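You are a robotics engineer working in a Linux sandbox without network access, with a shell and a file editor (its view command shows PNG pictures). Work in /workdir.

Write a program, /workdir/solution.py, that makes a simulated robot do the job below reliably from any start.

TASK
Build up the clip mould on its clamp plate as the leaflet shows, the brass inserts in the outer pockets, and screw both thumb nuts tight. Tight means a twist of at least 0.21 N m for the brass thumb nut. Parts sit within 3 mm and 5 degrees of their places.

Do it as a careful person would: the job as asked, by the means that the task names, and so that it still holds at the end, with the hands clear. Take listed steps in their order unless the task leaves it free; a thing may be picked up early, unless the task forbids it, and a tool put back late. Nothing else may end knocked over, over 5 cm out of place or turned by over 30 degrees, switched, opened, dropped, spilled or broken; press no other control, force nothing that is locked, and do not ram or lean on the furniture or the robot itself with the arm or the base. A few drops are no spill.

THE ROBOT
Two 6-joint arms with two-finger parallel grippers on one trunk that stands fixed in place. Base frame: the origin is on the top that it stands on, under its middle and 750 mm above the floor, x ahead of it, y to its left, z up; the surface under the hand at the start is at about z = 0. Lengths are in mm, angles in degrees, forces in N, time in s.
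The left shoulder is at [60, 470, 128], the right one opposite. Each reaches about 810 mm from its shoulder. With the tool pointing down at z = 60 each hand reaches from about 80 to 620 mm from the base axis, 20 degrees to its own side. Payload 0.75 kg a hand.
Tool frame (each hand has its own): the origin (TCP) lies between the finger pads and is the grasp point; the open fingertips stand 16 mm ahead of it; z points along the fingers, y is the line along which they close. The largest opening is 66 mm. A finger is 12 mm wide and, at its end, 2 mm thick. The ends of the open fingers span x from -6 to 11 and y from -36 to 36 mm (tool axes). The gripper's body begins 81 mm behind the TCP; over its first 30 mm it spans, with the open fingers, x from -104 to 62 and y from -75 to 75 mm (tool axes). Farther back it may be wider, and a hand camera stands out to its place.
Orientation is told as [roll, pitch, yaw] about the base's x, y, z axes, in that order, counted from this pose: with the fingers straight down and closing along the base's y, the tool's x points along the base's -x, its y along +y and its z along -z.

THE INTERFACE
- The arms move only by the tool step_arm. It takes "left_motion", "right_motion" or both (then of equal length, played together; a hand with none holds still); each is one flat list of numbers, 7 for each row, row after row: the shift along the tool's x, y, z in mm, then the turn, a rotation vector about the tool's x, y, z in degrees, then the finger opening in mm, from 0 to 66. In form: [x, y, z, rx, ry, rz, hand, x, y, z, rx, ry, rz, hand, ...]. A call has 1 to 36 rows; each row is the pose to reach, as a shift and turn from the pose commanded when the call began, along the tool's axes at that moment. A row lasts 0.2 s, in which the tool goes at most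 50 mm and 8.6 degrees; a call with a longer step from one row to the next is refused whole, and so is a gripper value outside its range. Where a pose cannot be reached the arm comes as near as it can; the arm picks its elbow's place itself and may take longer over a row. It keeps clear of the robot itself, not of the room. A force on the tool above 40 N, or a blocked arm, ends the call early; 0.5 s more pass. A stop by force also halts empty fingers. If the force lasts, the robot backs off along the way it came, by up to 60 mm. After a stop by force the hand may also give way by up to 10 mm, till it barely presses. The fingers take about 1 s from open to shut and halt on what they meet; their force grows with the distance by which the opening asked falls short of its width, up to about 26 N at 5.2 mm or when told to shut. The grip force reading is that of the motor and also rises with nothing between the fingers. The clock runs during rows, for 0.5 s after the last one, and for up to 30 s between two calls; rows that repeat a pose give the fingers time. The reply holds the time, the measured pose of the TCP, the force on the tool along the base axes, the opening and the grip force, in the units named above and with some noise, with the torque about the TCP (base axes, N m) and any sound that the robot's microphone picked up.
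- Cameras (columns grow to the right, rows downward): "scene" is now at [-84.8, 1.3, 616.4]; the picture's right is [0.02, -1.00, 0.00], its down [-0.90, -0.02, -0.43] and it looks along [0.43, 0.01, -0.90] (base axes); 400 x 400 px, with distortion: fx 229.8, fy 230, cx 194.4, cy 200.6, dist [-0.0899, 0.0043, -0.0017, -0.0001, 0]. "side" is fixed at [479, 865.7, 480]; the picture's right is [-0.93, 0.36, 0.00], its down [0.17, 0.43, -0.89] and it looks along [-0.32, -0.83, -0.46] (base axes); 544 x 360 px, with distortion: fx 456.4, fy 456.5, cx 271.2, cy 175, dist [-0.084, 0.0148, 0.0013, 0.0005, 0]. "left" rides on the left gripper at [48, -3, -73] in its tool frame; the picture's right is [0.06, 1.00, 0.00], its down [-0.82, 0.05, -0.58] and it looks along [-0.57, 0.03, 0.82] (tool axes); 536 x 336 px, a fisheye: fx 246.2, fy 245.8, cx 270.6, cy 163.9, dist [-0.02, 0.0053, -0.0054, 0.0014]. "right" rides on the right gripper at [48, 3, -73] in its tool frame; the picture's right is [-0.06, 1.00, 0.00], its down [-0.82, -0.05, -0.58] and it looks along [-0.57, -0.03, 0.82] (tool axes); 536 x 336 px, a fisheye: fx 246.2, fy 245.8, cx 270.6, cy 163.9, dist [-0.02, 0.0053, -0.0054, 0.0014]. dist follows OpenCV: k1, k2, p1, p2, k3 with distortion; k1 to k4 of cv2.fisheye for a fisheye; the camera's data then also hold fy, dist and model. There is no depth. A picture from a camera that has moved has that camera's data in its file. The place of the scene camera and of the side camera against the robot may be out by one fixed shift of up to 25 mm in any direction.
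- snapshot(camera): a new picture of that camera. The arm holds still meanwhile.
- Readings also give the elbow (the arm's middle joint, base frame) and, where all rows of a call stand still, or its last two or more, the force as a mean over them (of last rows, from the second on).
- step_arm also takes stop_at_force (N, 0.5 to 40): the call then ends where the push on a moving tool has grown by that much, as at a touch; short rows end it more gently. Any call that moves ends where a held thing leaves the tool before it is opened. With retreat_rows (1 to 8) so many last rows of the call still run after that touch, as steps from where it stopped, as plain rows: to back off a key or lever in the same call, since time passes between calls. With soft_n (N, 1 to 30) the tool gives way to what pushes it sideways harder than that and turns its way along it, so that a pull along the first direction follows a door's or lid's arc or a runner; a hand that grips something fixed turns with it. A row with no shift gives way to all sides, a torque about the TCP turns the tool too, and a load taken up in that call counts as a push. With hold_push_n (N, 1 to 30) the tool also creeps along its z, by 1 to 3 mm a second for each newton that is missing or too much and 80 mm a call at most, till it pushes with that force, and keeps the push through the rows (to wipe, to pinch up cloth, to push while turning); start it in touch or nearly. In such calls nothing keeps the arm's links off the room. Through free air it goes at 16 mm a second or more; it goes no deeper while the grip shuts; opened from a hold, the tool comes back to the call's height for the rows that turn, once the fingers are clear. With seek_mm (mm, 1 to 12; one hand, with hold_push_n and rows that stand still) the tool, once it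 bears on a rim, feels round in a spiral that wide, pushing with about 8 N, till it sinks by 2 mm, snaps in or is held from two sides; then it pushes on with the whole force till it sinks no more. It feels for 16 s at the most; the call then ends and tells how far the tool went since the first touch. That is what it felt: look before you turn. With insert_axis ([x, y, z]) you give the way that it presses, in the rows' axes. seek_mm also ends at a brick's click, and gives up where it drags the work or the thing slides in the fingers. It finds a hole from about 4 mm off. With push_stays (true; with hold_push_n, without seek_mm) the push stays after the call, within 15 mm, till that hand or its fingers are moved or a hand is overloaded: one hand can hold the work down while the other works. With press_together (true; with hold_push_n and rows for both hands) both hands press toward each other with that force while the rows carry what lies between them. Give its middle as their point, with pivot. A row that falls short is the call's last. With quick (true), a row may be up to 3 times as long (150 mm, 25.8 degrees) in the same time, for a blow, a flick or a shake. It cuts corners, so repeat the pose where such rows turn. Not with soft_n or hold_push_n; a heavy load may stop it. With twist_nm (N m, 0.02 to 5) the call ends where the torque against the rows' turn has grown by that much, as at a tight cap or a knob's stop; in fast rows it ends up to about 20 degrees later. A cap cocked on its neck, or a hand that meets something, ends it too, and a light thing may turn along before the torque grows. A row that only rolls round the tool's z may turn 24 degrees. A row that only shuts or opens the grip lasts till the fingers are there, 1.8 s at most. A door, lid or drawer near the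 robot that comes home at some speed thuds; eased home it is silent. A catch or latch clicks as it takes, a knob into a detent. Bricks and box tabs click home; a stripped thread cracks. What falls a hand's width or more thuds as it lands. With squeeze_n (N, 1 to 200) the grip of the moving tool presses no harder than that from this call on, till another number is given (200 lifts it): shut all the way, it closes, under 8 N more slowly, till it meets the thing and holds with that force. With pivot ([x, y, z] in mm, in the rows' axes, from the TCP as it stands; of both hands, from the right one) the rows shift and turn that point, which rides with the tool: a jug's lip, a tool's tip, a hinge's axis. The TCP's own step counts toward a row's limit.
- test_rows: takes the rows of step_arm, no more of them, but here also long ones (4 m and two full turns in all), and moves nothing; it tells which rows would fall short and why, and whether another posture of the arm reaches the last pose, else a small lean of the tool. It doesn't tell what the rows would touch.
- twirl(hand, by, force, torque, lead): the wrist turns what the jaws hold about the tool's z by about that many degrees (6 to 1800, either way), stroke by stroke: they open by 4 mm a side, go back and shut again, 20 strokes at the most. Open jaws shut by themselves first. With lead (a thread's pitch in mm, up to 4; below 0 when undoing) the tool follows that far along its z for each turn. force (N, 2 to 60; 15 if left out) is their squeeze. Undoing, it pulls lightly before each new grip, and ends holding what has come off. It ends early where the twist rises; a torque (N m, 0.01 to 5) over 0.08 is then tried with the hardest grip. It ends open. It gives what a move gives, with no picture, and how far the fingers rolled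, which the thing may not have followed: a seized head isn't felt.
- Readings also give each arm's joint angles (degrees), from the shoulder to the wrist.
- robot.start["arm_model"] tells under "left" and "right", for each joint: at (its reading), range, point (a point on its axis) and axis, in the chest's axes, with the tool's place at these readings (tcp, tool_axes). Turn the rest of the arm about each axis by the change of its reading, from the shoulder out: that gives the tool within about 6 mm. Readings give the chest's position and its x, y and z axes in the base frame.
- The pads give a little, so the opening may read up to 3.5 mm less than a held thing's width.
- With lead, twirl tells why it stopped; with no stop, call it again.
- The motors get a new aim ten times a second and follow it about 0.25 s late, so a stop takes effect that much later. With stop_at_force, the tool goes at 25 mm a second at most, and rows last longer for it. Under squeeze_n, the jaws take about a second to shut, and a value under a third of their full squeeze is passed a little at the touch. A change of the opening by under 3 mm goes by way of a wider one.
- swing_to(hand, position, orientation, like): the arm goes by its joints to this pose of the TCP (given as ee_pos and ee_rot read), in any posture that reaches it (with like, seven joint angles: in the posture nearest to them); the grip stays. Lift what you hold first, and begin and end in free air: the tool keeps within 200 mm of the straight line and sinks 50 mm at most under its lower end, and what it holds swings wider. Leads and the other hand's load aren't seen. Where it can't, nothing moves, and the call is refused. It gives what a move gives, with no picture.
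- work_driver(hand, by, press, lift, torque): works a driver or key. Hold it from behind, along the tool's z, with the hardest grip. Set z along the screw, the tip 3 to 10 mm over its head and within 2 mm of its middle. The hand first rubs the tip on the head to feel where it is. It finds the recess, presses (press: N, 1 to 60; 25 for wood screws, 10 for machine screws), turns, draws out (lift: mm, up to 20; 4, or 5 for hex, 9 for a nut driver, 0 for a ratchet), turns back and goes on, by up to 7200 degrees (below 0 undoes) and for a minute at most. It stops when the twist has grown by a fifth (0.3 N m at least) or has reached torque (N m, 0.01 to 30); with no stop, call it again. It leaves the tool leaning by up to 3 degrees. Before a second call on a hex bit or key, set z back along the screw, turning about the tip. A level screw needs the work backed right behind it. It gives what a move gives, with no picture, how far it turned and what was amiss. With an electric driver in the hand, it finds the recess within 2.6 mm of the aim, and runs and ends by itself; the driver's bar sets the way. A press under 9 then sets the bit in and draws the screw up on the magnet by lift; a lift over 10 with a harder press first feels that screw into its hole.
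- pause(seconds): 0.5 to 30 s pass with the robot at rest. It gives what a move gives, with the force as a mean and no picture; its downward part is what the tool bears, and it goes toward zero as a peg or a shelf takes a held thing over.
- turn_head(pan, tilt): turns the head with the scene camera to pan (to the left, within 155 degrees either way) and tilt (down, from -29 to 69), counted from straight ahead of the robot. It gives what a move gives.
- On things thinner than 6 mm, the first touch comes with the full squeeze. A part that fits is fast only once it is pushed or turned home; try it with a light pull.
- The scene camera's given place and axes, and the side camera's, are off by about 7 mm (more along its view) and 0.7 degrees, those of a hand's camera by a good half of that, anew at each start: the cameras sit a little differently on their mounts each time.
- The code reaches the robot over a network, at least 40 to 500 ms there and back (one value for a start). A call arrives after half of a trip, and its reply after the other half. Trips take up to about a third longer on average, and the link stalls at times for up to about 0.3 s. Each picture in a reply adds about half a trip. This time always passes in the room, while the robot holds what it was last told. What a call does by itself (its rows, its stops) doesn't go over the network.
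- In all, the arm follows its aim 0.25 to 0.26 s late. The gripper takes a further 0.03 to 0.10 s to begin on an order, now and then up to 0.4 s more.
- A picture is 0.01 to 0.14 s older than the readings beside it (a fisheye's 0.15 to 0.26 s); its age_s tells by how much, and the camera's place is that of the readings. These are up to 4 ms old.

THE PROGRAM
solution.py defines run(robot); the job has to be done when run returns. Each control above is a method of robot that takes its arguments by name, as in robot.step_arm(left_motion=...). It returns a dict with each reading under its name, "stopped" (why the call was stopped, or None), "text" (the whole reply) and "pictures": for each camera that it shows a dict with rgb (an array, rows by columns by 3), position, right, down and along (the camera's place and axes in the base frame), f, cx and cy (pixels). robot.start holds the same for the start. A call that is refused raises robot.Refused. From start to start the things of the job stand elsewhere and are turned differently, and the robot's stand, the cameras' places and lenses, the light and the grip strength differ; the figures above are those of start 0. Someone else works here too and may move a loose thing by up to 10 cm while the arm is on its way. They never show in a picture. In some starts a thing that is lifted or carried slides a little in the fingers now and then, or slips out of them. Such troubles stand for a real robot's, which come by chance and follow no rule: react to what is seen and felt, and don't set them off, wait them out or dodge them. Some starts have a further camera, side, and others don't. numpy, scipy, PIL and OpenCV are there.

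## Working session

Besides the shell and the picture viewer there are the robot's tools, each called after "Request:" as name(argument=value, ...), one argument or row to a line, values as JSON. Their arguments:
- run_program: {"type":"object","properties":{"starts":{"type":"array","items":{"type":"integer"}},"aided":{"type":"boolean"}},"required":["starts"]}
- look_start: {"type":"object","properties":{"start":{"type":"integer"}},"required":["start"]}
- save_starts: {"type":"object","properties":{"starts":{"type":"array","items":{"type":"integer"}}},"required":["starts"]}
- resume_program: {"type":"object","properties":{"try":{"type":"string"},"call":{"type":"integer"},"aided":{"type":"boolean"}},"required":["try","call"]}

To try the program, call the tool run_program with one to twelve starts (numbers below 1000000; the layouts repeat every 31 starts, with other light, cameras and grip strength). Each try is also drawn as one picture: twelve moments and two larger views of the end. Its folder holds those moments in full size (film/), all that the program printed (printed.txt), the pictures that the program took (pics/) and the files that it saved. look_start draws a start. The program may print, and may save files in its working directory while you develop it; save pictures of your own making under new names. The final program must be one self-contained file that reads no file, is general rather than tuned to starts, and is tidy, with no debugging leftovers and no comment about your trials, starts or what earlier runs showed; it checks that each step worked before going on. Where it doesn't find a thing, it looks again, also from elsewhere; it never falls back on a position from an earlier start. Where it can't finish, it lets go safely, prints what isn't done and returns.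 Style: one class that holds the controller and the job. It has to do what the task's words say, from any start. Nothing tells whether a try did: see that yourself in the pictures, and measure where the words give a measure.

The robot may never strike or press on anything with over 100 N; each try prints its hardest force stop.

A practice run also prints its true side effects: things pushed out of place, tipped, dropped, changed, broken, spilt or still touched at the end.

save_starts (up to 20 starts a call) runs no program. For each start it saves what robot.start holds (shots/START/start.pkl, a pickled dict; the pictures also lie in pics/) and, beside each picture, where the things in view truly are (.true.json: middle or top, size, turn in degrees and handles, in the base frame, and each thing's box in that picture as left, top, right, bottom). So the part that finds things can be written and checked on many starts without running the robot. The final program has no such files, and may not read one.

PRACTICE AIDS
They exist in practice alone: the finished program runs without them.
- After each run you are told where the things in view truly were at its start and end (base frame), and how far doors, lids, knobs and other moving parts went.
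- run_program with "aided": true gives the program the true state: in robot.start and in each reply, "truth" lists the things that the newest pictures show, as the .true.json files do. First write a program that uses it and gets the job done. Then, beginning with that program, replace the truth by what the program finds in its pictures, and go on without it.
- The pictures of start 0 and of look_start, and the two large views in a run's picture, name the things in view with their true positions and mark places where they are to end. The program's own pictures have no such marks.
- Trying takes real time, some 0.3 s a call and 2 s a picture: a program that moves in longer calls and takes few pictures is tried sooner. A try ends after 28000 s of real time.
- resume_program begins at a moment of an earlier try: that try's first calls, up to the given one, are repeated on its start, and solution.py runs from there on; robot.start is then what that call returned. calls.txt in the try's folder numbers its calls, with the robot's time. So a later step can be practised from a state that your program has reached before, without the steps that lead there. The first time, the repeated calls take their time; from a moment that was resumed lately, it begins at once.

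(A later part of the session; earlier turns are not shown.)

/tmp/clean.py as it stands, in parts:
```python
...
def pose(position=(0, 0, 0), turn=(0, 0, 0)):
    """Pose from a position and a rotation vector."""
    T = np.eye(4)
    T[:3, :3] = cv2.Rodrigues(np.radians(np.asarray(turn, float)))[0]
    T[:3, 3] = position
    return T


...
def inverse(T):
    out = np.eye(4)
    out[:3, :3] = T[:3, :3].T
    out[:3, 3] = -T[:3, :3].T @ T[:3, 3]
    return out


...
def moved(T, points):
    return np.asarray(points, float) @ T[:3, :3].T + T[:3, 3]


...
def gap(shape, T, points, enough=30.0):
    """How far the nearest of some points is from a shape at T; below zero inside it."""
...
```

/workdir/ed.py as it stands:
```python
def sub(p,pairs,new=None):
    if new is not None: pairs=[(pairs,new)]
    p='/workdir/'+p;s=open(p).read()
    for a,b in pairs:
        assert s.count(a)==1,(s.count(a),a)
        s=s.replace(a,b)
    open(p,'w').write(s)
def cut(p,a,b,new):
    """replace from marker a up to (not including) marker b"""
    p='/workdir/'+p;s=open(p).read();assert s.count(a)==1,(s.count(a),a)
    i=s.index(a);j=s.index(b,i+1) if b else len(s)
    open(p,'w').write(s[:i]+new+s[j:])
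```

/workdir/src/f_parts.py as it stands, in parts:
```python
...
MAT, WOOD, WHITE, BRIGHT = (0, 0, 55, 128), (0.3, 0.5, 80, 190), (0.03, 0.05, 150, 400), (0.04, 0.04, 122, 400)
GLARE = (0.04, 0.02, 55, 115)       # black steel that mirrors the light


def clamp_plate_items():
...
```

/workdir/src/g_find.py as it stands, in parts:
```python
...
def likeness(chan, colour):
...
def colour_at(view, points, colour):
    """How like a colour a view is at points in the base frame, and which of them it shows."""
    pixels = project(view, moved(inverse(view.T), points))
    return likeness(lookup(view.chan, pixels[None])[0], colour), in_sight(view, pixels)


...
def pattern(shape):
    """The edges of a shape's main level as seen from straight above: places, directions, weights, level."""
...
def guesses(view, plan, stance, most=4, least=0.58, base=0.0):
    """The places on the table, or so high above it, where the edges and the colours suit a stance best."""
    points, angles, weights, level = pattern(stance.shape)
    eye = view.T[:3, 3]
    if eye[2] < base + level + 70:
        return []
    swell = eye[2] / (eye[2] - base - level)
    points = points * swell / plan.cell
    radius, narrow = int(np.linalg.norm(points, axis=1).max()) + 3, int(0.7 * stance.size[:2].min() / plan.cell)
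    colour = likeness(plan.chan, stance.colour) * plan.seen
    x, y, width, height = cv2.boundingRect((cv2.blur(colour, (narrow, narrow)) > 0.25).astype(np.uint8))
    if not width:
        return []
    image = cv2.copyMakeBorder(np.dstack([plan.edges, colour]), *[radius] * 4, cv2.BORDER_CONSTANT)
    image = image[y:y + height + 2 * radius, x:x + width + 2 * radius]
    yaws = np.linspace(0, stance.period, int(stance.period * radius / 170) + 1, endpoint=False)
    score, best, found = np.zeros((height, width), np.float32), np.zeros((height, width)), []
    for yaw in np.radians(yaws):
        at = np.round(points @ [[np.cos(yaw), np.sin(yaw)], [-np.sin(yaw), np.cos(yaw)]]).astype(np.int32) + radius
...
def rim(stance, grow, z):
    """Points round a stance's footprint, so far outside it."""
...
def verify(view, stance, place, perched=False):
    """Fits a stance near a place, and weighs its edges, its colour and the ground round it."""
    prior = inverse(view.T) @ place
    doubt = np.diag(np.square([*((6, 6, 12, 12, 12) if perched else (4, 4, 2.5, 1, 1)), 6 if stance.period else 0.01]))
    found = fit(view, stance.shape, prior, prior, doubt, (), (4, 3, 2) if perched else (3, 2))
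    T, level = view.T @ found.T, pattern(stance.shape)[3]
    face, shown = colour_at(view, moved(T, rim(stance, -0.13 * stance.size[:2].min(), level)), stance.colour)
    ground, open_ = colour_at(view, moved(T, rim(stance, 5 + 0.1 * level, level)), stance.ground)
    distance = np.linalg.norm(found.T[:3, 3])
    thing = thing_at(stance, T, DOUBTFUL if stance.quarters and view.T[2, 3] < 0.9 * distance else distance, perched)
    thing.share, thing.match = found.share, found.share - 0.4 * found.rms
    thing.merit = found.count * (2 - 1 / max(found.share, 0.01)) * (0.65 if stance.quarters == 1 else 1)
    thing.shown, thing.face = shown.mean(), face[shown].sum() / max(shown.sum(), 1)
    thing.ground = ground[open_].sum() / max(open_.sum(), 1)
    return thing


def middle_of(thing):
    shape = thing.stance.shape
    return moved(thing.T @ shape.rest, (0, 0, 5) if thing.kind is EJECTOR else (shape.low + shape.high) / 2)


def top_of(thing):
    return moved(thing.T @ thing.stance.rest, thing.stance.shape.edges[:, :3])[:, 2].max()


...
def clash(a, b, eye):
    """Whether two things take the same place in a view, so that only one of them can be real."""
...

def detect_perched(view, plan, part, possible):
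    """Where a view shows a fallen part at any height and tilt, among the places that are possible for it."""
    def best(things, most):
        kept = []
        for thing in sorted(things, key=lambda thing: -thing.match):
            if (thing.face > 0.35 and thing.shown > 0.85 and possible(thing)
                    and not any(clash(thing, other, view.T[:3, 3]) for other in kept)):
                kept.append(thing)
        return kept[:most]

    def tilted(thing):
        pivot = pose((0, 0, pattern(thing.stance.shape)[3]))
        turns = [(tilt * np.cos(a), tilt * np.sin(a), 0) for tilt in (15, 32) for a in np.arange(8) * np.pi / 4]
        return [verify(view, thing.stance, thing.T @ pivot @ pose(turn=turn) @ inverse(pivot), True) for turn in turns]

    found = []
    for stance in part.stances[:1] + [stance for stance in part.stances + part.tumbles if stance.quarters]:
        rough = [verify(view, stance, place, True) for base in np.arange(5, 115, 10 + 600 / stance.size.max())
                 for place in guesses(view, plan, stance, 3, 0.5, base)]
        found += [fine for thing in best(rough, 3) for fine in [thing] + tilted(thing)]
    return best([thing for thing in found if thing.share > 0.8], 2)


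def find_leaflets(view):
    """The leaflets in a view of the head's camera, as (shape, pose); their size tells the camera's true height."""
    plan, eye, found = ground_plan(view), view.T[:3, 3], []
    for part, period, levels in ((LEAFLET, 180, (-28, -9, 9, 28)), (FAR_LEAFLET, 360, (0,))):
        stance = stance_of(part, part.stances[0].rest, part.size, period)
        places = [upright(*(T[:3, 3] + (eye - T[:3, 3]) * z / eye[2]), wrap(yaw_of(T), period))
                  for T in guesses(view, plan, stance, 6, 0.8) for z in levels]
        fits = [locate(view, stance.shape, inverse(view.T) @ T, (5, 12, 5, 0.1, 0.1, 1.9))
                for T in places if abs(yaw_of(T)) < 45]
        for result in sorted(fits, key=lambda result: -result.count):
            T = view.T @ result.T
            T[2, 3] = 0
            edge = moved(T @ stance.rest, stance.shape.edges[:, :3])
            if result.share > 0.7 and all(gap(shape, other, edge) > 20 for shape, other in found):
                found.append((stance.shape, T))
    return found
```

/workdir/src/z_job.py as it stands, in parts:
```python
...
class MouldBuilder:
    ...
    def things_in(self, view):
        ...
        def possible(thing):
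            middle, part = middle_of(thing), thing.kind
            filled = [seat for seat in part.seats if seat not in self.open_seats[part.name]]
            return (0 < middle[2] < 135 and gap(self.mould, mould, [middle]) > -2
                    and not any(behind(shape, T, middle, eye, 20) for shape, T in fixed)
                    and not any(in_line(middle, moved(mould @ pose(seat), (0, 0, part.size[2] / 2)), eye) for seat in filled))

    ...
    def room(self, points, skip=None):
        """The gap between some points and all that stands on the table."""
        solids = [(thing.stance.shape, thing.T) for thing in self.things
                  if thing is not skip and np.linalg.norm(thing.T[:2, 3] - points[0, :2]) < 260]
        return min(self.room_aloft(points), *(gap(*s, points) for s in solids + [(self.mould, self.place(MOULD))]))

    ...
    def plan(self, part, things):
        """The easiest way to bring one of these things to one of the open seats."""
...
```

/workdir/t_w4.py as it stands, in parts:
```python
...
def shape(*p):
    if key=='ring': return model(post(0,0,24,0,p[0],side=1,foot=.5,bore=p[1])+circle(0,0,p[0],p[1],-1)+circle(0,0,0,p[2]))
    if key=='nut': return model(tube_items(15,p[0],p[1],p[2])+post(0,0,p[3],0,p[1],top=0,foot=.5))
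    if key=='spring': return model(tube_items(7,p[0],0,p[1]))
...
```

```bash
cd /workdir && time python t_per.py && cat off.py && cat mock.py && cat dbg.py exp.py exp4.py
```

```text
26 533 cam [ 406. -262.  208.] 1.2s true (386, -224, 16)
     True q0 [ 389. -223.   10.] tilt [-39.  -1.] share 0.86 match 0.69 face 0.74
26 536 cam [ 330. -260.  271.] 1.1s true (386, -224, 16)
26 538 cam [ 392. -306.  321.] 0.7s true (386, -224, 16)
26 540 cam [ 317. -185.  321.] 1.0s true (386, -224, 16)
     True q0 [ 391. -224.    9.] tilt [ 16. -19.] share 0.91 match 0.80 face 0.75
8 76 cam [277.  99. 279.] 12.7s true (329, 3, 50)
     True q0 [339.  61.  39.] tilt [-0. -0.] share 1.00 match 0.91 face 0.92
     True q1 [349.  71.  23.] tilt [ 3. -7.] share 0.87 match 0.76 face 0.80
8 78 cam [228.  36. 325.] 10.5s true (329, 3, 50)
     True q0 [339.  61.  36.] tilt [0. 0.] share 0.98 match 0.85 face 0.96
     True q1 [351.  74.  19.] tilt [ 4. -8.] share 0.84 match 0.73 face 0.81
8 80 cam [352. 109. 328.] 9.1s true (329, 3, 50)
     True q0 [338.  59.  34.] tilt [-5.  0.] share 0.98 match 0.90 face 0.93
     True q1 [342.  69.  26.] tilt [-4.  2.] share 0.90 match 0.82 face 0.85
17 152 cam [166. 303. 276.] 6.5s true (309, 173, 28)
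     True q0 [315. 172.  20.] tilt [-1. -2.] share 0.91 match 0.73 face 0.92
17 154 cam [124. 235. 326.] 6.8s true (309, 173, 28)
     True q1 [139.  68.  82.] tilt [-22.  21.] share 0.99 match 0.88 face 0.46
     True q0 [316. 175.  20.] tilt [-0. -3.] share 0.90 match 0.75 face 0.58
17 156 cam [242. 322. 325.] 5.7s true (309, 173, 28)
     True q1 [156.  53.  47.] tilt [10.  9.] share 0.99 match 0.88 face 0.39
     True q0 [312. 172.  19.] tilt [-1. -1.] share 0.99 match 0.82 face 0.74
0 443 cam [ 373. -229.  273.] 1.8s true (459, -282, 17)
0 445 cam [ 436. -269.  331.] 1.1s true (459, -282, 17)
0 447 cam [ 352. -155.  331.] 1.0s true (459, -282, 17)
6 198 cam [153.  57. 281.] 6.2s true (126, -120, 12)
6 217 cam [145. -56. 285.] 6.7s true (126, -120, 12)
     True q1 [ 263. -235.   45.] tilt [-25. -19.] share 1.00 match 0.84 face 0.36
6 229 cam [ 189. -295.  285.] 9.0s true (126, -120, 12)
     True q1 [ 249. -270.   93.] tilt [  3. -20.] share 0.99 match 0.87 face 0.55
6 233 cam [  48. -115.  285.] 7.1s true (126, -120, 12)
     True q1 [ 54. -96.  98.] tilt [-7.  7.] share 1.00 match 0.91 face 0.57
     True q1 [ 130. -122.    5.] tilt [-34.   4.] share 0.99 match 0.89 face 0.78
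6 235 cam [ 307. -116.  344.] 6.6s true (126, -120, 12)
     True q1 [ 282. -223.   99.] tilt [-24.   9.] share 1.00 match 0.88 face 0.49
     True q1 [ 81. -94.  48.] tilt [15. -1.] share 0.92 match 0.73 face 0.38
"""offline helpers: load sources, checkpoints and views of a run"""
import sys,glob,json,pickle,os,time,zlib
os.environ.setdefault('OMP_NUM_THREADS','1')
exec(compile(''.join(open(f).read() for f in sorted(glob.glob('/workdir/src/[a-z]_*.py'))),'all','exec'),globals())
np.set_printoptions(precision=2,suppress=True,linewidth=170,legacy='1.25')
def say(*a,**k): print(*a)
def checkpoint(*a,**k): pass
class _U(pickle.Unpickler):
    def persistent_load(s, p):
        k = (ORDER + [STAND])[p[0]]
        return k if p[1] < 0 else (k.stances + k.tumbles)[p[1]]
def cp(run,name):
    n,d,extra=_U(open(f'/workdir/runs/{run}/cp_{name}.pkl','rb')).load();b=MouldBuilder.__new__(MouldBuilder);b.__dict__.update(d);upgrade(b);return b
def view_at(run,call):
    from PIL import Image
    C,F=pickle.load(open(f'/workdir/runs/{run}/log.pkl','rb'))
    fs={int(f.split('/')[-1].split('_')[0]):f for f in glob.glob(f'/workdir/runs/{run}/pics/*.png')}
    snaps=[i+1 for i,c in enumerate(C) if c[0]=='snapshot'];keys=sorted(k for k in fs if k>0)[-len(snaps):]
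    d=[v for v in pickle.load(open(f'/workdir/runs/{run}/views.pkl','rb')) if v['call']==call][-1]
    v=Record(**d);v.rgb=np.asarray(Image.open(fs[keys[snaps.index(call)]]).convert('RGB'),np.float32)
    v.clear=np.unpackbits(np.frombuffer(zlib.decompress(v.clear),np.uint8).reshape(v.shape[0],-1) if isinstance(v.clear,bytes) else v.clear,axis=1)[:,:v.rgb.shape[1]].copy();balance(v);v.fits=[f for f in F if f[0]==call]
    return v
def snaps_of(run):
    C,F=pickle.load(open(f'/workdir/runs/{run}/log.pkl','rb'))
    return [i+1 for i,c in enumerate(C) if c[0]=='snapshot' and c[1]['camera']!='scene']

def upgrade(b):
    for m in [b.mould,b.body,getattr(b,'keep_out',b.body)]+[l[0] for l in b.leaflets]: m.posts=[tuple(p)+(0,)*(7-len(p)) for p in m.posts]
    for it in b.built:
        if hasattr(it,'post') and len(it.post)==5: it.post=(*it.post,it.weight,0)
    if len(b.state)==60:
        x,y,a=b.state[54:57];b.assumed={54:upright(x,y,0,a),60:pose()};b.state=np.r_[b.state[:54],np.zeros(12)]
        D=np.zeros((66,66));ix=np.r_[:54,54,55,59];D[np.ix_(ix,ix)]=b.doubt[:57,:57];b.doubt=D
        b.losses=[];b.loose_nuts=[Record(x=x,z=z,strokes=0) for x,z in b.loose_nuts.items()]
        for t in b.things: t.perched=False
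"""offline control-flow and planning check with ideal motion and sight"""
import sys,glob,json,pickle,os,time,traceback
os.environ['OMP_NUM_THREADS']='1'
exec(compile(''.join(open(f).read() for f in sorted(glob.glob('/workdir/src/[a-z]_*.py'))),'all','exec'),globals())
cv2.setNumThreads(1);np.set_printoptions(precision=1,suppress=True,linewidth=170,legacy='1.25')
LOG=[]
def say(*a,only=True): only and LOG.append(' '.join(map(str,a)))
def checkpoint(*a,**k): pass
NAMES={'blue spacer block':SPACER,'yellow return spring':SPRING,'thick black washer':WASHER,'brass core insert':BRASS_INSERT,'black core insert':BLACK_INSERT,'red ejector plate':EJECTOR,'pocketed core plate':CORE,'cavity cover plate':COVER,'copper sprue bush':BUSH,'steel locating ring':RING,'brass thumb nut':NUT}
class Rob:
    class Refused(Exception): pass
    def __init__(s,st): s.start=st
    def turn_head(s,**k): pass
    def snapshot(s,camera): return s.start
_locate=locate
def locate(view,shape,prior,doubt,others=()):
    if view.fisheye and getattr(view,'fake',0): return Record(T=prior,share=.9,count=99,rms=.3,cov=np.eye(6)*.01,stray=0)
    return _locate(view,shape,prior,doubt,others)
_verify=verify
def verify(view,*a,**k): return Record(face=1,shown=1) if getattr(view,'fake',0) else _verify(view,*a,**k)
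class M(MouldBuilder):
    n=0;looks=0;least=99
    def band(s,arm,q): return np.zeros(6),np.zeros(6)
    def learn_friction(s,*a): pass
    def play_rows(s,arm,motion,**o):
        s.n+=1;arm.q=arm.aim.copy();arm.opening=max(arm.jaws,getattr(s,'w',0)-1.5)
        assert len(motion)<=36
        if (arm.q<arm.chain.limits[:,0]).any() or (arm.q>arm.chain.limits[:,1]).any(): say('LIMIT',arm.name,arm.q)
        s.reply={arm.name+'_ft_torque':[0,0,.4]}
    def look(s,arm): s.looks+=1;return Record(T=s.camera(arm),fisheye=True,fake=1)
    def take_in(s,*a): pass
    def plan(s,*a): p=MouldBuilder.plan(s,*a);s.w=p.grip.width;return p
    def screw_down(s,x): s.w=30;return MouldBuilder.screw_down(s,x)
def one(s):
    LOG.clear();t0=time.time()
    st=pickle.load(open(f'/workdir/shots/{s}/start.pkl','rb'));b=M(Rob(st));out={}
    for f in glob.glob(f'/workdir/shots/{s}/pics/*.true.json'):
        for t in json.load(open(f))['things']: out[(t['name'],tuple(t['centre']))]=t
    for t in out.values():
        k=NAMES.get(t['name'])
        if k: b.things.append(Record(kind=k,stance=k.stances[1 if k is WASHER or t['tilt'] else 0],T=upright(*t['centre'][:2],0,t['yaw']),distance=400,misses=[]))
    w=[t.T[:2,3] for t in b.loose(WASHER)]
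    if len(w)==2: b.things.append(Record(kind=STAND,stance=STAND.stances[0],T=upright(*np.mean(w,0),0,np.degrees(np.arctan2(*(w[0]-w[1])[::-1]))),distance=400,misses=[]))
    for k in ORDER:
        while len(b.loose(k))<len(k.seats): b.things.append(Record(kind=k,stance=k.stances[0],T=upright(230,-390+50*len(b.things)-850,0,0),distance=400,misses=[]))
    fm=b.find_mould
    def find_mould():
        fm();b.leaflets=[(LEAFLET.stances[0].shape,upright(b.state[54]+245,b.state[55]-25))]
    b.find_mould=find_mould
    try: b.work();r='ok' if not b.loose_nuts else 'FAILED'
    except Exception as e: r=traceback.format_exc()[-500:]
    open(f'/workdir/v/mock{s}.txt','w').write('\n'.join(LOG))
    odd=[l for l in LOG if any(k in l for k in ('LIMIT','MISHAP')) or l.startswith('plan') and (float(l.split('cost ')[1].split()[0])>8.5 or 'lean 0' not in l)]
    return f"{s} {r} mould {b.state[MOULD][:2].round()} calls {b.n} looks {b.looks} relays {sum(l.startswith('relay') for l in LOG)} {time.time()-t0:.0f}s"+''.join('\n     '+l[:120] for l in list(dict.fromkeys(odd))[:5])
if __name__=='__main__':
    from multiprocessing import Pool
    with Pool(2) as p:
        for r in p.imap(one,[int(x) for x in sys.argv[1:]] or range(31)): print(r,flush=True)


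# ======== development aids ========
import pickle, time, sys, traceback, zlib, resource
cv2.setNumThreads(1)
class Cap(Exception): pass
np.set_printoptions(precision=2, suppress=True, linewidth=200)
LOGF = open('dbg.txt', 'w'); FITS = []; CALLS = []
T0 = time.time(); CAP = 3600
def say(*a, only=True): only and print(f'[{len(CALLS)} {time.time()-T0:.0f}s {time.process_time():.0f}c]', *a, file=LOGF, flush=True); a[0] in ('END','MISHAP') and print('    at', [f.name for f in traceback.extract_tb(sys.exc_info()[2])], file=LOGF, flush=True)
class Spy:
    def __init__(s, r): s.r = r; s.start = r.start; s.Refused = r.Refused
    def __getattr__(s, n):
        def f(**kw):
            if time.time() - T0 > CAP: raise Cap()
            rep = getattr(s.r, n)(**kw); CALLS.append((n, kw, {k: v for k, v in rep.items() if k not in ('pictures', 'text')}))
            if rep.get('stopped'): say('STOPPED', n, rep['stopped'])
            for k in rep:
                if 'reach' in k or 'sound' in k or 'hear' in k: say('NOTE', k, rep[k])
            return rep
        return f
_locate = locate
def locate(view, shape, start, doubt, others=()):
    r = _locate(view, shape, start, doubt, others)
    o = outline(view, shape, r.T, others)
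    who = sys._getframe(1).f_code.co_name
    if who == 'attempt' and FITS and FITS[-1][0] == len(CALLS) and FITS[-1][5] == who:
        if FITS[-1][4] > r.share: return r
        FITS.pop()
    FITS.append((len(CALLS), o.pixels.astype(np.float32), None, r.T.copy(), r.share, who))
    if sys._getframe(1).f_code.co_name not in ('attempt','take_in','<listcomp>','find_leaflets','inspect'): say('  fit', len(shape.edges), 'moved', twist(inverse(start) @ r.T).round(1), f'share {r.share:.2f} n {r.count:.0f} rms {r.rms:.2f} stray {r.stray:.1f}')
    return r
def dump(): pickle.dump((CALLS, FITS), open('log.pkl', 'wb')); dump_views()
def truth(rep, name): return [t for t in rep['truth'] if name in t['name']]
class _P(pickle.Pickler):
    def persistent_id(s, o):
        for i, k in enumerate(ORDER + [STAND]):
            if o is k: return (i, -1)
            for j, t in enumerate(k.stances + k.tumbles):
                if o is t: return (i, j)
class _U(pickle.Unpickler):
    def persistent_load(s, p):
        k = (ORDER + [STAND])[p[0]]
        return k if p[1] < 0 else (k.stances + k.tumbles)[p[1]]
def checkpoint(b, name, **extra):
    _P(open(f'cp_{name}.pkl', 'wb')).dump((len(CALLS), {k: v for k, v in b.__dict__.items() if k not in ('robot', 'reply')}, extra)); say('CHECKPOINT', name, resource.getrusage(0).ru_maxrss // 1024, 'MB'); dump()
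def restore(robot, path):
    n, d, extra = _U(open(path, 'rb')).load(); b = MouldBuilder.__new__(MouldBuilder); b.__dict__.update(d); b.robot = Spy(robot)
    return b, extra
VIEWS=[];LAST=[]
_make_view=make_view
def flush_views():
    while LAST:
        v=LAST.pop(0);VIEWS.append(dict(call=v.call,T=v.T,f=v.f,c=v.c,k=v.k,fisheye=v.fisheye,clear=zlib.compress(np.packbits(v.clear,axis=1).tobytes()),shape=v.clear.shape))
def make_view(p):
    flush_views();v=_make_view(p);v.call=len(CALLS);LAST.append(v);return v
def dump_views(): flush_views();pickle.dump(VIEWS,open('views.pkl','wb'))
def run(robot):
    b=MouldBuilder(Spy(robot))
    try: b.work()
    finally: dump()
CAP=7000
class Clumsy(MouldBuilder):
    """practice only: lets parts fall on the way, to exercise the recovery"""
    drop=False;due=False
    def add(s,part):
        s.due=RNG.random()<(0.15 if part.size[0]>80 else 0.45);MouldBuilder.add(s,part)
    def fit_part(s,*a):
        s.drop,s.due=s.due,False
        return MouldBuilder.fit_part(s,*a)
    def play_rows(s,arm,motion,**o):
        if s.drop:
            s.drop=False
            if len(motion)>9:
                k=int(RNG.integers(2,max(len(motion)*0.55,5)));motion=[list(m) for m in motion[:k+3]]
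                for m in motion[k:]: m[6]=min(arm.opening+14,66)
                MouldBuilder.play_rows(s,arm,motion,**o);say('DROPPED',arm.held.kind.name,k,s.tool(arm)[:3,3].round())
                s.lose_command(arm);raise RuntimeError('dropped')
        MouldBuilder.play_rows(s,arm,motion,**o)
def run(robot):
    global RNG
    RNG=np.random.default_rng(int(np.asarray(robot.start['pictures']['scene']['rgb'],np.int64).sum()))
    b=Clumsy(Spy(robot))
    try: b.work()
    finally: dump()
real	1m3.907s
user	1m28.222s
sys	0m0.393s
```

View /workdir/v/a.png

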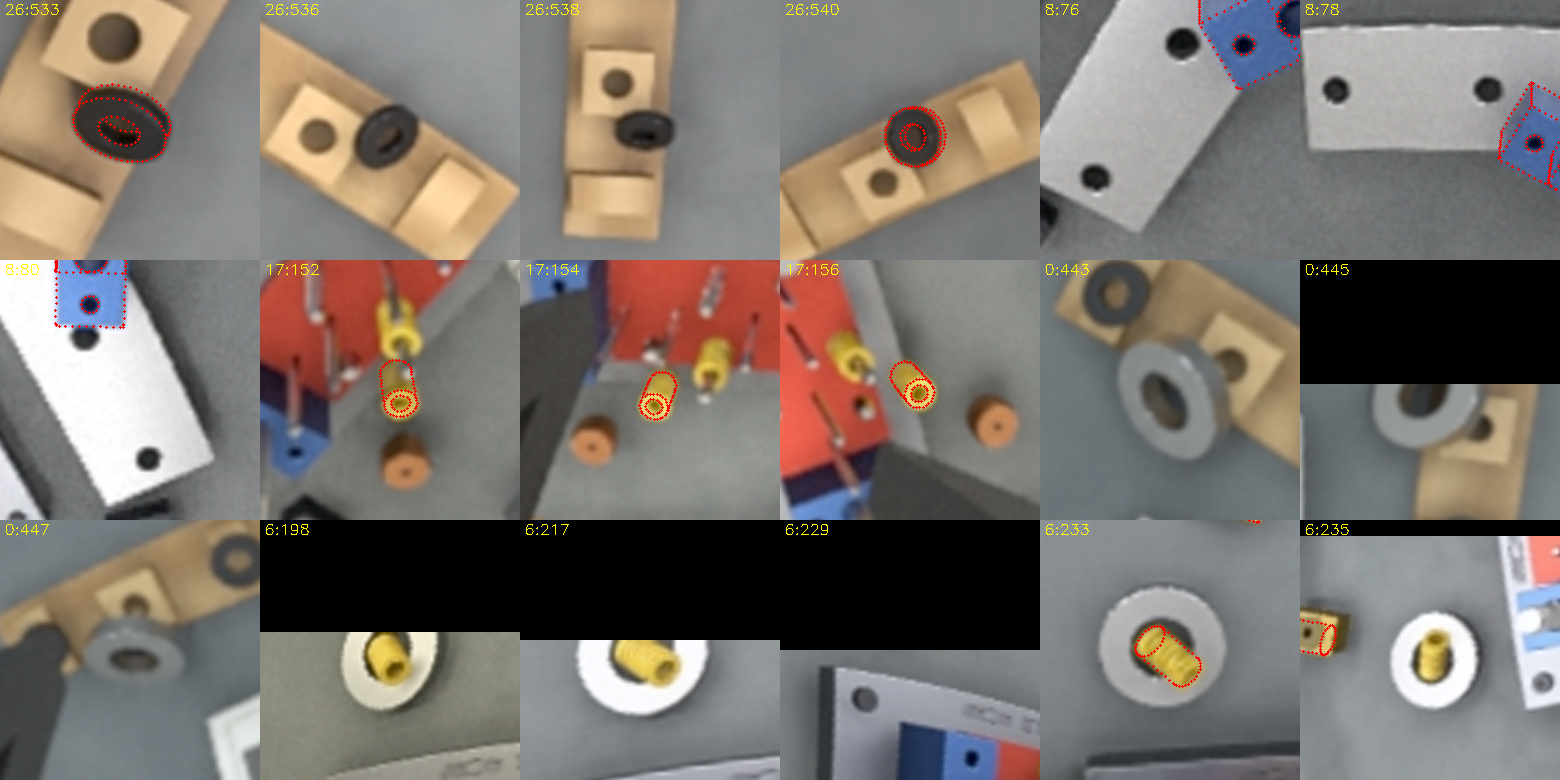

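```bash
cd /workdir && cat ed.py && cat src/b_cam.py src/c_fit.py
```

```text
def sub(p,pairs,new=None):
    if new is not None: pairs=[(pairs,new)]
    p='/workdir/'+p;s=open(p).read()
    for a,b in pairs:
        assert s.count(a)==1,(s.count(a),a)
        s=s.replace(a,b)
    open(p,'w').write(s)
def cut(p,a,b,new):
    """replace from marker a up to (not including) marker b"""
    p='/workdir/'+p;s=open(p).read();assert s.count(a)==1,(s.count(a),a)
    i=s.index(a);j=s.index(b,i+1) if b else len(s)
    open(p,'w').write(s[:i]+new+s[j:])

# ---------------------------------------------------------------- cameras

def make_view(picture):
    """A picture with its lens, its reported pose and its colour channels."""
    T = from_axes(picture["position"], [picture["right"], picture["down"], picture["along"]])
    rgb = np.asarray(picture["rgb"], np.float32)
    view = Record(T=T, rgb=rgb, f=np.array([picture["f"], picture.get("fy", picture["f"])], float),
                  c=np.array([picture["cx"], picture["cy"]], float),
                  k=np.r_[np.asarray(picture.get("dist", []), float), np.zeros(5)],
                  fisheye=picture.get("model") == "fisheye", clear=np.ones(rgb.shape[:2], np.uint8))
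    if view.fisheye:
        rows, cols = np.indices(rgb.shape[:2])
        view.clear[np.hypot(cols - view.c[0], rows - view.c[1]) > 0.475 * rgb.shape[1]] = 0
    balance(view)
    return view


def balance(view, where=None):
    """Sets the channels (light, red-green, yellow-blue) so that the mat is a neutral 100."""
    pixels = view.rgb[(view.clear if where is None else where) > 0][::7]
    light = pixels.mean(1)
    grey = pixels[(np.ptp(pixels, axis=1) < 0.3 * light) & (light > 55) & (light < 200)]
    mat = np.median(grey if len(grey) > 100 else pixels, axis=0)
    r, g, b = cv2.split(view.rgb * (100 / np.maximum(mat, 20)).astype(np.float32))
    view.chan = cv2.merge([(r + g + b) / 3, r - g, (r + g) / 2 - b])


def project(view, points):
    """Pixels of points that are given in the camera's frame."""
    x, y, z = points[..., 0], points[..., 1], points[..., 2]
    k = view.k
    if view.fisheye:
        r = np.hypot(x, y) + 1e-9
        t = np.arctan2(r, z)
        s = np.minimum(t * t, 2.0)
        g = t * (1 + s * (k[0] + s * (k[1] + s * (k[2] + s * k[3])))) / r
        return np.stack([x * g, y * g], -1) * view.f + view.c
    z = np.maximum(z, 1e-3)
    x, y = x / z, y / z
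    s = np.minimum(x * x + y * y, 3.0)
    g = 1 + s * (k[0] + s * (k[1] + s * k[4]))
    return np.stack([x * g + 2 * k[2] * x * y + k[3] * (s + 2 * x * x),
                     y * g + k[2] * (s + 2 * y * y) + 2 * k[3] * x * y], -1) * view.f + view.c


def rays(view, pixels):
    """Unit directions, in the camera's frame, of pixels."""
    pixels = np.asarray(pixels, float)
    ideal = (pixels - view.c) / view.f
    for _ in range(12):
        if view.fisheye:
            t = np.linalg.norm(ideal, axis=-1, keepdims=True) + 1e-9
            ray = np.concatenate([ideal / t * np.sin(t), np.cos(t)], -1)
        else:
            ray = np.concatenate([ideal, np.ones_like(ideal[..., :1])], -1)
        ideal = ideal + (pixels - project(view, ray)) / view.f
    return unit(ray)


def on_level(view, camera, pixels, z):
    """Where the rays through pixels meet the level z."""
    ray = rays(view, pixels) @ camera[:3, :3].T
    return camera[:3, 3] + ray * ((z - camera[2, 3]) / np.minimum(ray[..., 2], -1e-3))[..., None]


def lookup(image, pixels):
    return cv2.remap(image, pixels[..., 0].astype(np.float32), pixels[..., 1].astype(np.float32),
                     cv2.INTER_LINEAR, borderMode=cv2.BORDER_REPLICATE)


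def in_sight(view, pixels, margin=3):
    rows, cols = view.clear.shape
    u, v = pixels[..., 0], pixels[..., 1]
    inside = (u > margin) & (u < cols - 1 - margin) & (v > margin) & (v < rows - 1 - margin)
    return inside & (view.clear[np.clip(v + 0.5, 0, rows - 1).astype(int),
                                np.clip(u + 0.5, 0, cols - 1).astype(int)] > 0)


# ---------------------------------------------------------------- wire models
# A model is a list of items. An edge point is a row of: place (3), direction along the edge (3),
# direction across it to the side that is expected darker (3), whether that is known, and weight.

def line(a, b, dark=None, weight=1.0, step=2.5):
    a, b = np.asarray(a, float), np.asarray(b, float)
    length = np.linalg.norm(b - a)
    count = max(2, int(length / step))
    rows = np.zeros((count, 11))
    rows[:, :3] = a + (b - a) * np.linspace(1.2 / length, 1 - 1.2 / length, count)[:, None]
    rows[:, 3:6] = (b - a) / length
    rows[:, 6:10] = 0 if dark is None else (*dark, 1)
    rows[:, 10] = weight
    return [Record(edge=rows)]


def circle(x, y, z, radius, dark=0, weight=1.0):
    """dark: +1 where the outside is darker, -1 where the inside is, 0 where unknown."""
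    a = np.linspace(0, 2 * np.pi, int(np.clip(radius * 4, 12, 56)), endpoint=False)
    out = np.c_[np.cos(a), np.sin(a), 0 * a]
    return [Record(edge=np.c_[out * radius + (x, y, z), -out[:, 1], out[:, 0], 0 * a, out * dark,
                              np.full_like(a, abs(dark)), np.full_like(a, weight)])]


def frame(x, y, z, length, width, dark=0, weight=1.0, step=2.5):
    corners = np.array([(1, 1), (-1, 1), (-1, -1), (1, -1), (1, 1)]) * (length / 2, width / 2) + (x, y)
    outs = [(0, 1, 0), (-1, 0, 0), (0, -1, 0), (1, 0, 0)]
    return [item for a, b, out in zip(corners, corners[1:], outs)
            for item in line((*a, z), (*b, z), np.multiply(out, dark) if dark else None, weight, step)]


def block(length, width, low, high, dark=0, foot=0.5, step=2.5):
    """A box on the z axis; foot weighs its lower edges against those of its top."""
    items = solid((-length / 2, -width / 2, low), (length / 2, width / 2, high))
    items += frame(0, 0, high, length, width, dark, 1.0, step)
    if foot:
        items += frame(0, 0, low, length, width, 0, foot, step)
        for x in (-length / 2, length / 2):
            for y in (-width / 2, width / 2):
                items += line((x, y, low), (x, y, high), None, foot, step)
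    return items


def solid(low, high):
    """A box whose edges are not looked for."""
    return [Record(box=np.array([low, high], float))]


def post(x, y, radius, low, high, dark=0, top=1.0, side=0.5, foot=0.0, bore=0.0):
    """An upright cylinder, with the weights of its top rim, its flanks and its lower rim; one sees through its bore."""
    items = [Record(post=(x, y, radius, low, high, side, bore))]
    if top:
        items += circle(x, y, high, radius, dark, top)
    if foot:
        items += circle(x, y, low, radius, 0, foot)
    return items


def model(items, rest=pose()):
    """Packs items for fitting; rest is their pose in the model's frame."""
    edges = [item.edge for item in items if hasattr(item, "edge")]
    posts = [item.post for item in items if hasattr(item, "post")]
    boxes = [item.box for item in items if hasattr(item, "box")]
    corners = np.vstack(boxes + [[(x - r, y - r, low), (x + r, y + r, high)] for x, y, r, low, high, *_ in posts]
                        or edges)[:, :3]
    return Record(edges=np.vstack(edges), group=np.repeat(np.arange(len(edges)), [len(e) for e in edges]),
                  boxes=boxes, posts=posts, low=corners.min(0), high=corners.max(0), rest=rest)


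def gap(shape, T, points, enough=30.0):
    """How far the nearest of some points is from a shape at T; below zero inside it."""
    points = moved(inverse(T @ shape.rest), points)
    points = points[((points > shape.low - enough) & (points < shape.high + enough)).all(1)]
    if not len(points):
        return enough
    outside = [np.maximum(low - points, points - high) for low, high in shape.boxes]
    outside += [np.c_[np.hypot(*(points[:, :2] - (x, y)).T) - r, np.maximum(low - points[:, 2], points[:, 2] - high)]
                for x, y, r, low, high, *_ in shape.posts]
    return min(enough, *((np.linalg.norm(np.maximum(d, 0), axis=1) + np.minimum(d.max(1), 0)).min() for d in outside))


def hidden(shape, points, eye, grow=-0.2):
    """Which points (in the shape's frame) the shape hides from the eye."""
    ray = eye - points
    ray[np.abs(ray) < 1e-9] = 1e-9
    out = np.zeros(len(points), bool)
    for low, high in shape.boxes:
        a, b = (low - grow - points) / ray, (high + grow - points) / ray
        out |= np.maximum(np.minimum(a, b).max(1), 0) < np.minimum(np.maximum(a, b).min(1), 1)
    square = (ray[:, :2] ** 2).sum(1)
    for x, y, radius, low, high, _, bore in shape.posts:
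        off = points[:, :2] - (x, y)
        mid = -(off * ray[:, :2]).sum(1) / square
        half = np.sqrt(np.maximum(mid ** 2 - ((off ** 2).sum(1) - (radius + grow) ** 2) / square, 0))
        a, b = (low - grow - points[:, 2]) / ray[:, 2], (high + grow - points[:, 2]) / ray[:, 2]
        ends = (np.maximum(np.maximum(mid - half, np.minimum(a, b)), 0),
                np.minimum(np.minimum(mid + half, np.maximum(a, b)), 1))
        meets = ends[0] < ends[1]
        if bore:
            meets &= np.maximum(*(np.linalg.norm(off + t[:, None] * ray[:, :2], axis=1) for t in ends)) > bore - grow
        out |= meets
    return out


def behind(shape, T, point, eye, grow=2.0):
    """Whether a shape at T covers a point as seen from the eye."""
    back = inverse(T @ shape.rest)
    return hidden(shape, moved(back, [point]), moved(back, eye), grow)[0]


def outline(view, shape, T, others=()):
    """The edge points of a shape at T (camera frame) that can be seen; others are (shape, pose) in the way."""
    T = T @ shape.rest
    eye = inverse(T)[:3, 3]
    rows, groups = [shape.edges], [shape.group]
    for x, y, radius, low, high, weight, _ in shape.posts:
        off = eye[:2] - (x, y)
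        if weight and np.hypot(*off) > 1.5 * radius and high - low > 3:
            for side in (-1, 1):
                a = np.arctan2(off[1], off[0]) + side * np.arccos(radius / np.hypot(*off))
                foot = (x + radius * np.cos(a), y + radius * np.sin(a))
                rows.append(line((*foot, low), (*foot, high), None, weight)[0].edge)
                groups.append(np.full(len(rows[-1]), 1000 + len(rows)))
    rows, groups = np.vstack(rows), np.concatenate(groups)
    points = moved(T, rows[:, :3])
    pixels = project(view, points)
    keep = in_sight(view, pixels) & (points[:, 2] > 5)
    keep[keep] = ~hidden(shape, rows[keep, :3], eye)
    for other, place in others:
        back = inverse(place @ other.rest)
        keep[keep] = ~hidden(other, moved(back, points[keep]), back[:3, 3], 1.0)
    rows, groups, points, pixels = rows[keep], groups[keep], points[keep], pixels[keep]
    along = project(view, points + 0.1 * rows[:, 3:6] @ T[:3, :3].T) - pixels
    size = np.linalg.norm(along, axis=1) * 10 * np.linalg.norm(points, axis=1) / view.f[0]
    along = unit(along)
    normal = np.c_[-along[:, 1], along[:, 0]]
    across = project(view, points + 0.1 * rows[:, 6:9] @ T[:3, :3].T) - pixels
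    normal[(across * normal).sum(1) < 0] *= -1
    weight = rows[:, 10] * np.clip(size * 1.5, 0, 1)
    if 0 < len(rows) < 1500:
        near = [np.abs(way @ pixels.T - (way * pixels).sum(1, keepdims=True)) < limit for way, limit in ((normal, 2.2), (along, 3))]
        crowded = near[0] & near[1] & (groups[:, None] != groups[None]) & (rows[:, 10][None] >= rows[:, 10][:, None])
        weight[crowded.any(1)] *= 0.3
    return Record(points=moved(shape.rest, rows[:, :3]), pixels=pixels, normal=normal, signed=rows[:, 9] > 0, weight=weight)


def edge_strength(view, seen, offsets):
    """How much of a fitting edge lies at each offset along the normal of each edge point."""
    along = np.c_[-seen.normal[:, 1], seen.normal[:, 0]]
    pad = np.r_[offsets[0] + np.arange(-4, 0) / 2, offsets, offsets[-1] + np.arange(1, 5) / 2]
    grid = seen.pixels[:, None] + pad[None, :, None] * seen.normal[:, None]
    profile = sum(lookup(view.chan, grid + s * along[:, None]) for s in (-1, 0, 1)) / 3
    taps = np.arange(-4, 5) / 2
    taps = taps * np.exp(-taps ** 2 / 1.1)
    taps /= (taps * np.arange(-4, 5) / 2).sum()
    slope = sum(t * profile[:, i:i + len(offsets)] for i, t in enumerate(taps))
    light = np.where(seen.signed[:, None], np.minimum(slope[..., 0], 0), slope[..., 0])
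    strength = np.sqrt(light ** 2 + 0.6 * (slope[..., 1:] ** 2).sum(2))
    return strength * in_sight(view, grid[:, 4:-4], 1)


def edge_candidates(view, seen, reach):
    """Offsets and merits of the four best edges near each edge point."""
    offsets = np.arange(-reach, reach + 0.1, 0.5)
    s = edge_strength(view, seen, offsets)
    left, mid, right = s[:, :-2], s[:, 1:-1], s[:, 2:]
    peak = (mid > left) & (mid >= right) & (mid > 2.5) & (left > 0) & (right > 0)
    where = offsets[1:-1] + 0.25 * (left - right) / np.minimum(left - 2 * mid + right, -1e-6)
    merit = peak * np.minimum(mid / 8, 1) * (mid / (s.max(1, keepdims=True) + 1e-6)) ** 0.5
    best = np.argsort(-merit, axis=1)[:, :4]
    return np.take_along_axis(where, best, 1), np.take_along_axis(merit, best, 1)


def pixel_jacobian(view, seen, T):
    """How each edge point moves along its normal with the six numbers of a small move of the shape."""
    base = project(view, moved(T, seen.points))
    columns = []
    for step in np.eye(6) * 0.01:
        shifted = project(view, moved(T @ pose(step[:3], step[3:]), seen.points))
        columns.append(((shifted - base) * seen.normal).sum(1) / 0.01)
    return np.array(columns).T


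def fit(view, shape, start, prior, doubt, others=(), reaches=(5, 3, 2)):
    """Fits a shape's pose in the camera's frame to the edges in a view.

    doubt is the covariance of the prior pose. The result has the pose, its covariance, the share
    of the visible outline that was found, and how far it strays from the prior.
    """
    stiffness = np.linalg.inv(doubt)
    T, result = start, Record(T=prior, cov=doubt, share=0.0, count=0.0, rms=1.0, stray=0.0)
    for reach in reaches:
        seen = outline(view, shape, T, others)
        if len(seen.points) < 8:
            return result
        where, merit = edge_candidates(view, seen, reach)
        J, off, step = pixel_jacobian(view, seen, T), twist(inverse(prior) @ T), np.zeros(6)
        for scale in np.geomspace(max(0.6 * reach, 1.0), max(0.2 * reach, 0.7), 6):
            miss = where - (J @ step)[:, None]
            vote = merit / (1 + (miss / scale) ** 2) ** 2
            pick = vote.argmax(1)[:, None]
            miss, vote = np.take_along_axis(miss, pick, 1)[:, 0], np.take_along_axis(vote, pick, 1)[:, 0]
            w = 0.5 * vote * seen.weight / scale ** 2
            H = J.T @ (J * w[:, None]) + stiffness
            step = step + np.linalg.solve(H, J.T @ (w * miss) - stiffness @ (off + step))
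        T = T @ pose(step[:3], step[3:])
        good = seen.weight * (np.abs(miss) < 1.0) * (vote > 0.08)
        result = Record(T=T, cov=np.linalg.inv(H), share=good.sum() / seen.weight.sum(), count=good.sum(),
                        rms=np.sqrt((good * miss ** 2).sum() / max(good.sum(), 1e-6)),
                        stray=np.sqrt((off + step) @ stiffness @ (off + step)))
    return result


def search(view, shape, start, span, turns, others=(), keep=3):
    """The poses near start, within span (x, y, z of the shape) and at these turns, that suit the edges best."""
    if not hasattr(view, "slopes"):
        smooth = cv2.GaussianBlur(view.chan, (0, 0), 1.3) * np.float32([1, 0.8, 0.8])
        view.slopes = [cv2.Sobel(smooth, cv2.CV_32F, *d, scale=1 / 8) for d in ((1, 0), (0, 1))]
    found = []
    for turn in turns:
        T = start @ pose(turn=turn)
        seen = outline(view, shape, T, others)
        if len(seen.points) < 8:
            continue
        some = slice(None, None, 1 + len(seen.points) // 160)
        points, pixels = moved(T, seen.points[some]), seen.pixels[some]
        normal, weight = seen.normal[some].astype(np.float32), seen.weight[some]
        shift = np.array([project(view, points + axis) - pixels for axis in start[:3, :3].T])
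        pace = 1.7 / np.maximum(np.sqrt((shift ** 2).sum(2).mean(1)), 0.05)
        pace *= max(np.prod(2 * span / pace + 2) / 9000, 1) ** 0.5
        axes = [np.linspace(-s, s, 2 * int(s / p + 0.5) + 1) if s > p / 2 else [0.0] for s, p in zip(span, pace)]
        grid = np.stack(np.meshgrid(*axes), -1).reshape(-1, 3)
        score = np.zeros(len(grid))
        for first in range(0, len(grid), 1000):
            at = pixels + np.tensordot(grid[first:first + 1000], shift, 1)
            slope = sum(lookup(s, at) * normal[:, i, None] for i, s in enumerate(view.slopes))
            light = np.where(seen.signed[some], np.minimum(slope[..., 0], 0), slope[..., 0])
            strength = np.sqrt(light ** 2 + slope[..., 1] ** 2 + slope[..., 2] ** 2)
            merit = np.where(in_sight(view, at, 1), strength / (strength + 4), 0.25)
            score[first:first + 1000] = merit @ weight / weight.sum()
        for _ in range(keep):
            best = score.argmax()
            if score[best] > 0:
                found.append((score[best], start @ pose(grid[best], turn)))
            score[np.abs((grid - grid[best]) / pace).max(1) < 2.5] = 0
    return [T for _, T in sorted(found, key=lambda item: -item[0])[:keep]]


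def locate(view, shape, prior, doubt, others=()):
    """Searches as far about the prior pose as its covariance asks for, and gives the best fit."""
    doubt = np.diag(np.square(doubt)) if np.ndim(doubt) == 1 else doubt
    spread = np.sqrt(np.diag(doubt))
    tips = [(-1.2 * s, 0, 1.2 * s) if s > 1.8 else (0,) for s in spread[3:5]]
    yaws = np.arange(-int(spread[5] / 2), int(spread[5] / 2) + 1) * 4.0
    turns = [(a, b, yaw) for a in tips[0] for b in tips[1] for yaw in yaws]
    starts = search(view, shape, prior, 2.5 * spread[:3] + 1, turns, others, 2 + len(turns) // 5)
    fits = [fit(view, shape, T, prior, doubt, others) for T in [prior] + starts]
    return max(fits, key=lambda result: result.share - 0.2 * result.rms - 0.003 * result.stray ** 2)
```

```bash
cd /workdir && cat > e1.py <<'EOF'
from ed import *
cut('src/g_find.py','def detect_perched','def find_leaflets','''def detect_perched(view, plan, part, possible):
    """Where a view shows a fallen part at any height and tilt, among the places that are possible for it."""
    def best(things, most):
        kept = []
        for thing in sorted(things, key=lambda thing: -thing.match):
            if (len(kept) < most and thing.face > 0.45 and thing.shown > 0.85
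                    and not any(clash(thing, other, view.T[:3, 3]) for other in kept) and possible(thing)):
                kept.append(thing)
        return kept

    def tilted(thing):
        pivot = pose((0, 0, pattern(thing.stance.shape)[3]))
        turns = [(tilt * np.cos(a), tilt * np.sin(a), 0) for tilt in (18, 36) for a in np.arange(8) * np.pi / 4]
        return [verify(view, thing.stance, thing.T @ pivot @ pose(turn=turn) @ inverse(pivot), True) for turn in turns]

    found = []
    for stance in part.stances[:1] + [stance for stance in part.stances + part.tumbles if stance.quarters]:
        rough = [verify(view, stance, place, True) for base in np.arange(5, 115, 10 + 600 / stance.size.max())
                 for place in guesses(view, plan, stance, 3, 0.45, base)]
        found += [fine for thing in best(rough, 3) for fine in [thing] + tilted(thing)]
    return best([thing for thing in found if thing.share > 0.8], 2)


''')
sub('src/g_find.py','''    face, shown = colour_at(view, moved(T, rim(stance, -0.13 * stance.size[:2].min(), level)), stance.colour)
''','''    colour = GREY if perched and stance.colour is BRIGHT else stance.colour
    face, shown = colour_at(view, moved(T, rim(stance, -0.13 * stance.size[:2].min(), level)), colour)
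''')
sub('src/g_find.py','''    colour = likeness(plan.chan, stance.colour) * plan.seen
''','''    colour = likeness(plan.chan, GREY if base and stance.colour is BRIGHT else stance.colour) * plan.seen
''')
sub('src/f_parts.py','''GLARE = (0.04, 0.02, 55, 115)       # black steel that mirrors the light
''','''GLARE = (0.04, 0.02, 55, 115)       # black steel that mirrors the light
GREY = (0.02, 0.02, 85, 400)        # bright steel that is tilted away from the light
''')
sub('src/g_find.py','''def top_of(thing):
    return moved(thing.T @ thing.stance.rest, thing.stance.shape.edges[:, :3])[:, 2].max()
''','''def points_of(thing):
    return moved(thing.T @ thing.stance.rest, thing.stance.shape.edges[:, :3])


def top_of(thing):
    return points_of(thing)[:, 2].max()
''')
sub('src/z_job.py','''            middle, part = middle_of(thing), thing.kind
''','''            middle, points, part = middle_of(thing), points_of(thing), thing.kind
''')
sub('src/z_job.py','''            return (0 < middle[2] < 135 and gap(self.mould, mould, [middle]) > -2
''','''            return (middle[2] > 0 and min(points[:, 2].min(), self.room(points)) < 10 and gap(self.mould, mould, [middle]) > -2
''')
EOF
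PYTHONPATH=. python e1.py && time python t_per.py
```

```text
26 533 cam [ 406. -262.  208.] 0.8s true (386, -224, 16)
     True q0 [ 389. -223.   10.] tilt [-40.  -1.] share 0.84 match 0.68 face 0.74
26 536 cam [ 330. -260.  271.] 1.0s true (386, -224, 16)
     True q0 [ 390. -225.   10.] tilt [-30.  -5.] share 0.81 match 0.70 face 0.70
26 538 cam [ 392. -306.  321.] 0.8s true (386, -224, 16)
26 540 cam [ 317. -185.  321.] 1.2s true (386, -224, 16)
     True q0 [ 390. -224.   10.] tilt [ 16. -20.] share 0.90 match 0.80 face 0.75
8 76 cam [277.  99. 279.] 10.9s true (329, 3, 50)
     True q0 [339.  61.  39.] tilt [-0. -0.] share 1.00 match 0.91 face 0.92
     True q1 [354.  65.  20.] tilt [ -9. -14.] share 0.88 match 0.74 face 0.80
8 78 cam [228.  36. 325.] 9.5s true (329, 3, 50)
     True q0 [339.  61.  37.] tilt [-0.  0.] share 0.98 match 0.85 face 0.96
     True q1 [362.  75.  20.] tilt [  5. -31.] share 0.92 match 0.77 face 0.81
8 80 cam [352. 109. 328.] 8.2s true (329, 3, 50)
     True q0 [338.  59.  34.] tilt [-5.  0.] share 0.98 match 0.90 face 0.93
     True q1 [342.  69.  26.] tilt [-4.  2.] share 0.90 match 0.82 face 0.85
17 152 cam [166. 303. 276.] 6.4s true (309, 173, 28)
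     True q0 [315. 172.  20.] tilt [-1. -2.] share 0.91 match 0.73 face 0.92
17 154 cam [124. 235. 326.] 6.2s true (309, 173, 28)
     True q0 [316. 175.  20.] tilt [-0. -3.] share 0.90 match 0.75 face 0.58
17 156 cam [242. 322. 325.] 5.5s true (309, 173, 28)
     True q0 [312. 172.  19.] tilt [-1. -1.] share 0.99 match 0.82 face 0.74
0 443 cam [ 373. -229.  273.] 1.7s true (459, -282, 17)
     True q0 [ 461. -282.   14.] tilt [14. 28.] share 0.93 match 0.80 face 0.88
0 445 cam [ 436. -269.  331.] 1.2s true (459, -282, 17)
0 447 cam [ 352. -155.  331.] 0.9s true (459, -282, 17)
     True q0 [ 462. -284.   10.] tilt [14. 28.] share 0.86 match 0.72 face 0.92
6 198 cam [153.  57. 281.] 5.6s true (126, -120, 12)
6 217 cam [145. -56. 285.] 6.4s true (126, -120, 12)
6 229 cam [ 189. -295.  285.] 8.4s true (126, -120, 12)
6 233 cam [  48. -115.  285.] 6.8s true (126, -120, 12)
     True q1 [ 130. -122.    5.] tilt [-37.   3.] share 0.99 match 0.89 face 0.78
6 235 cam [ 307. -116.  344.] 6.4s true (126, -120, 12)
     True q1 [ 124. -120.   13.] tilt [-18. -32.] share 0.82 match 0.63 face 0.81
real	0m59.971s
user	1m25.242s
sys	0m0.321s
```

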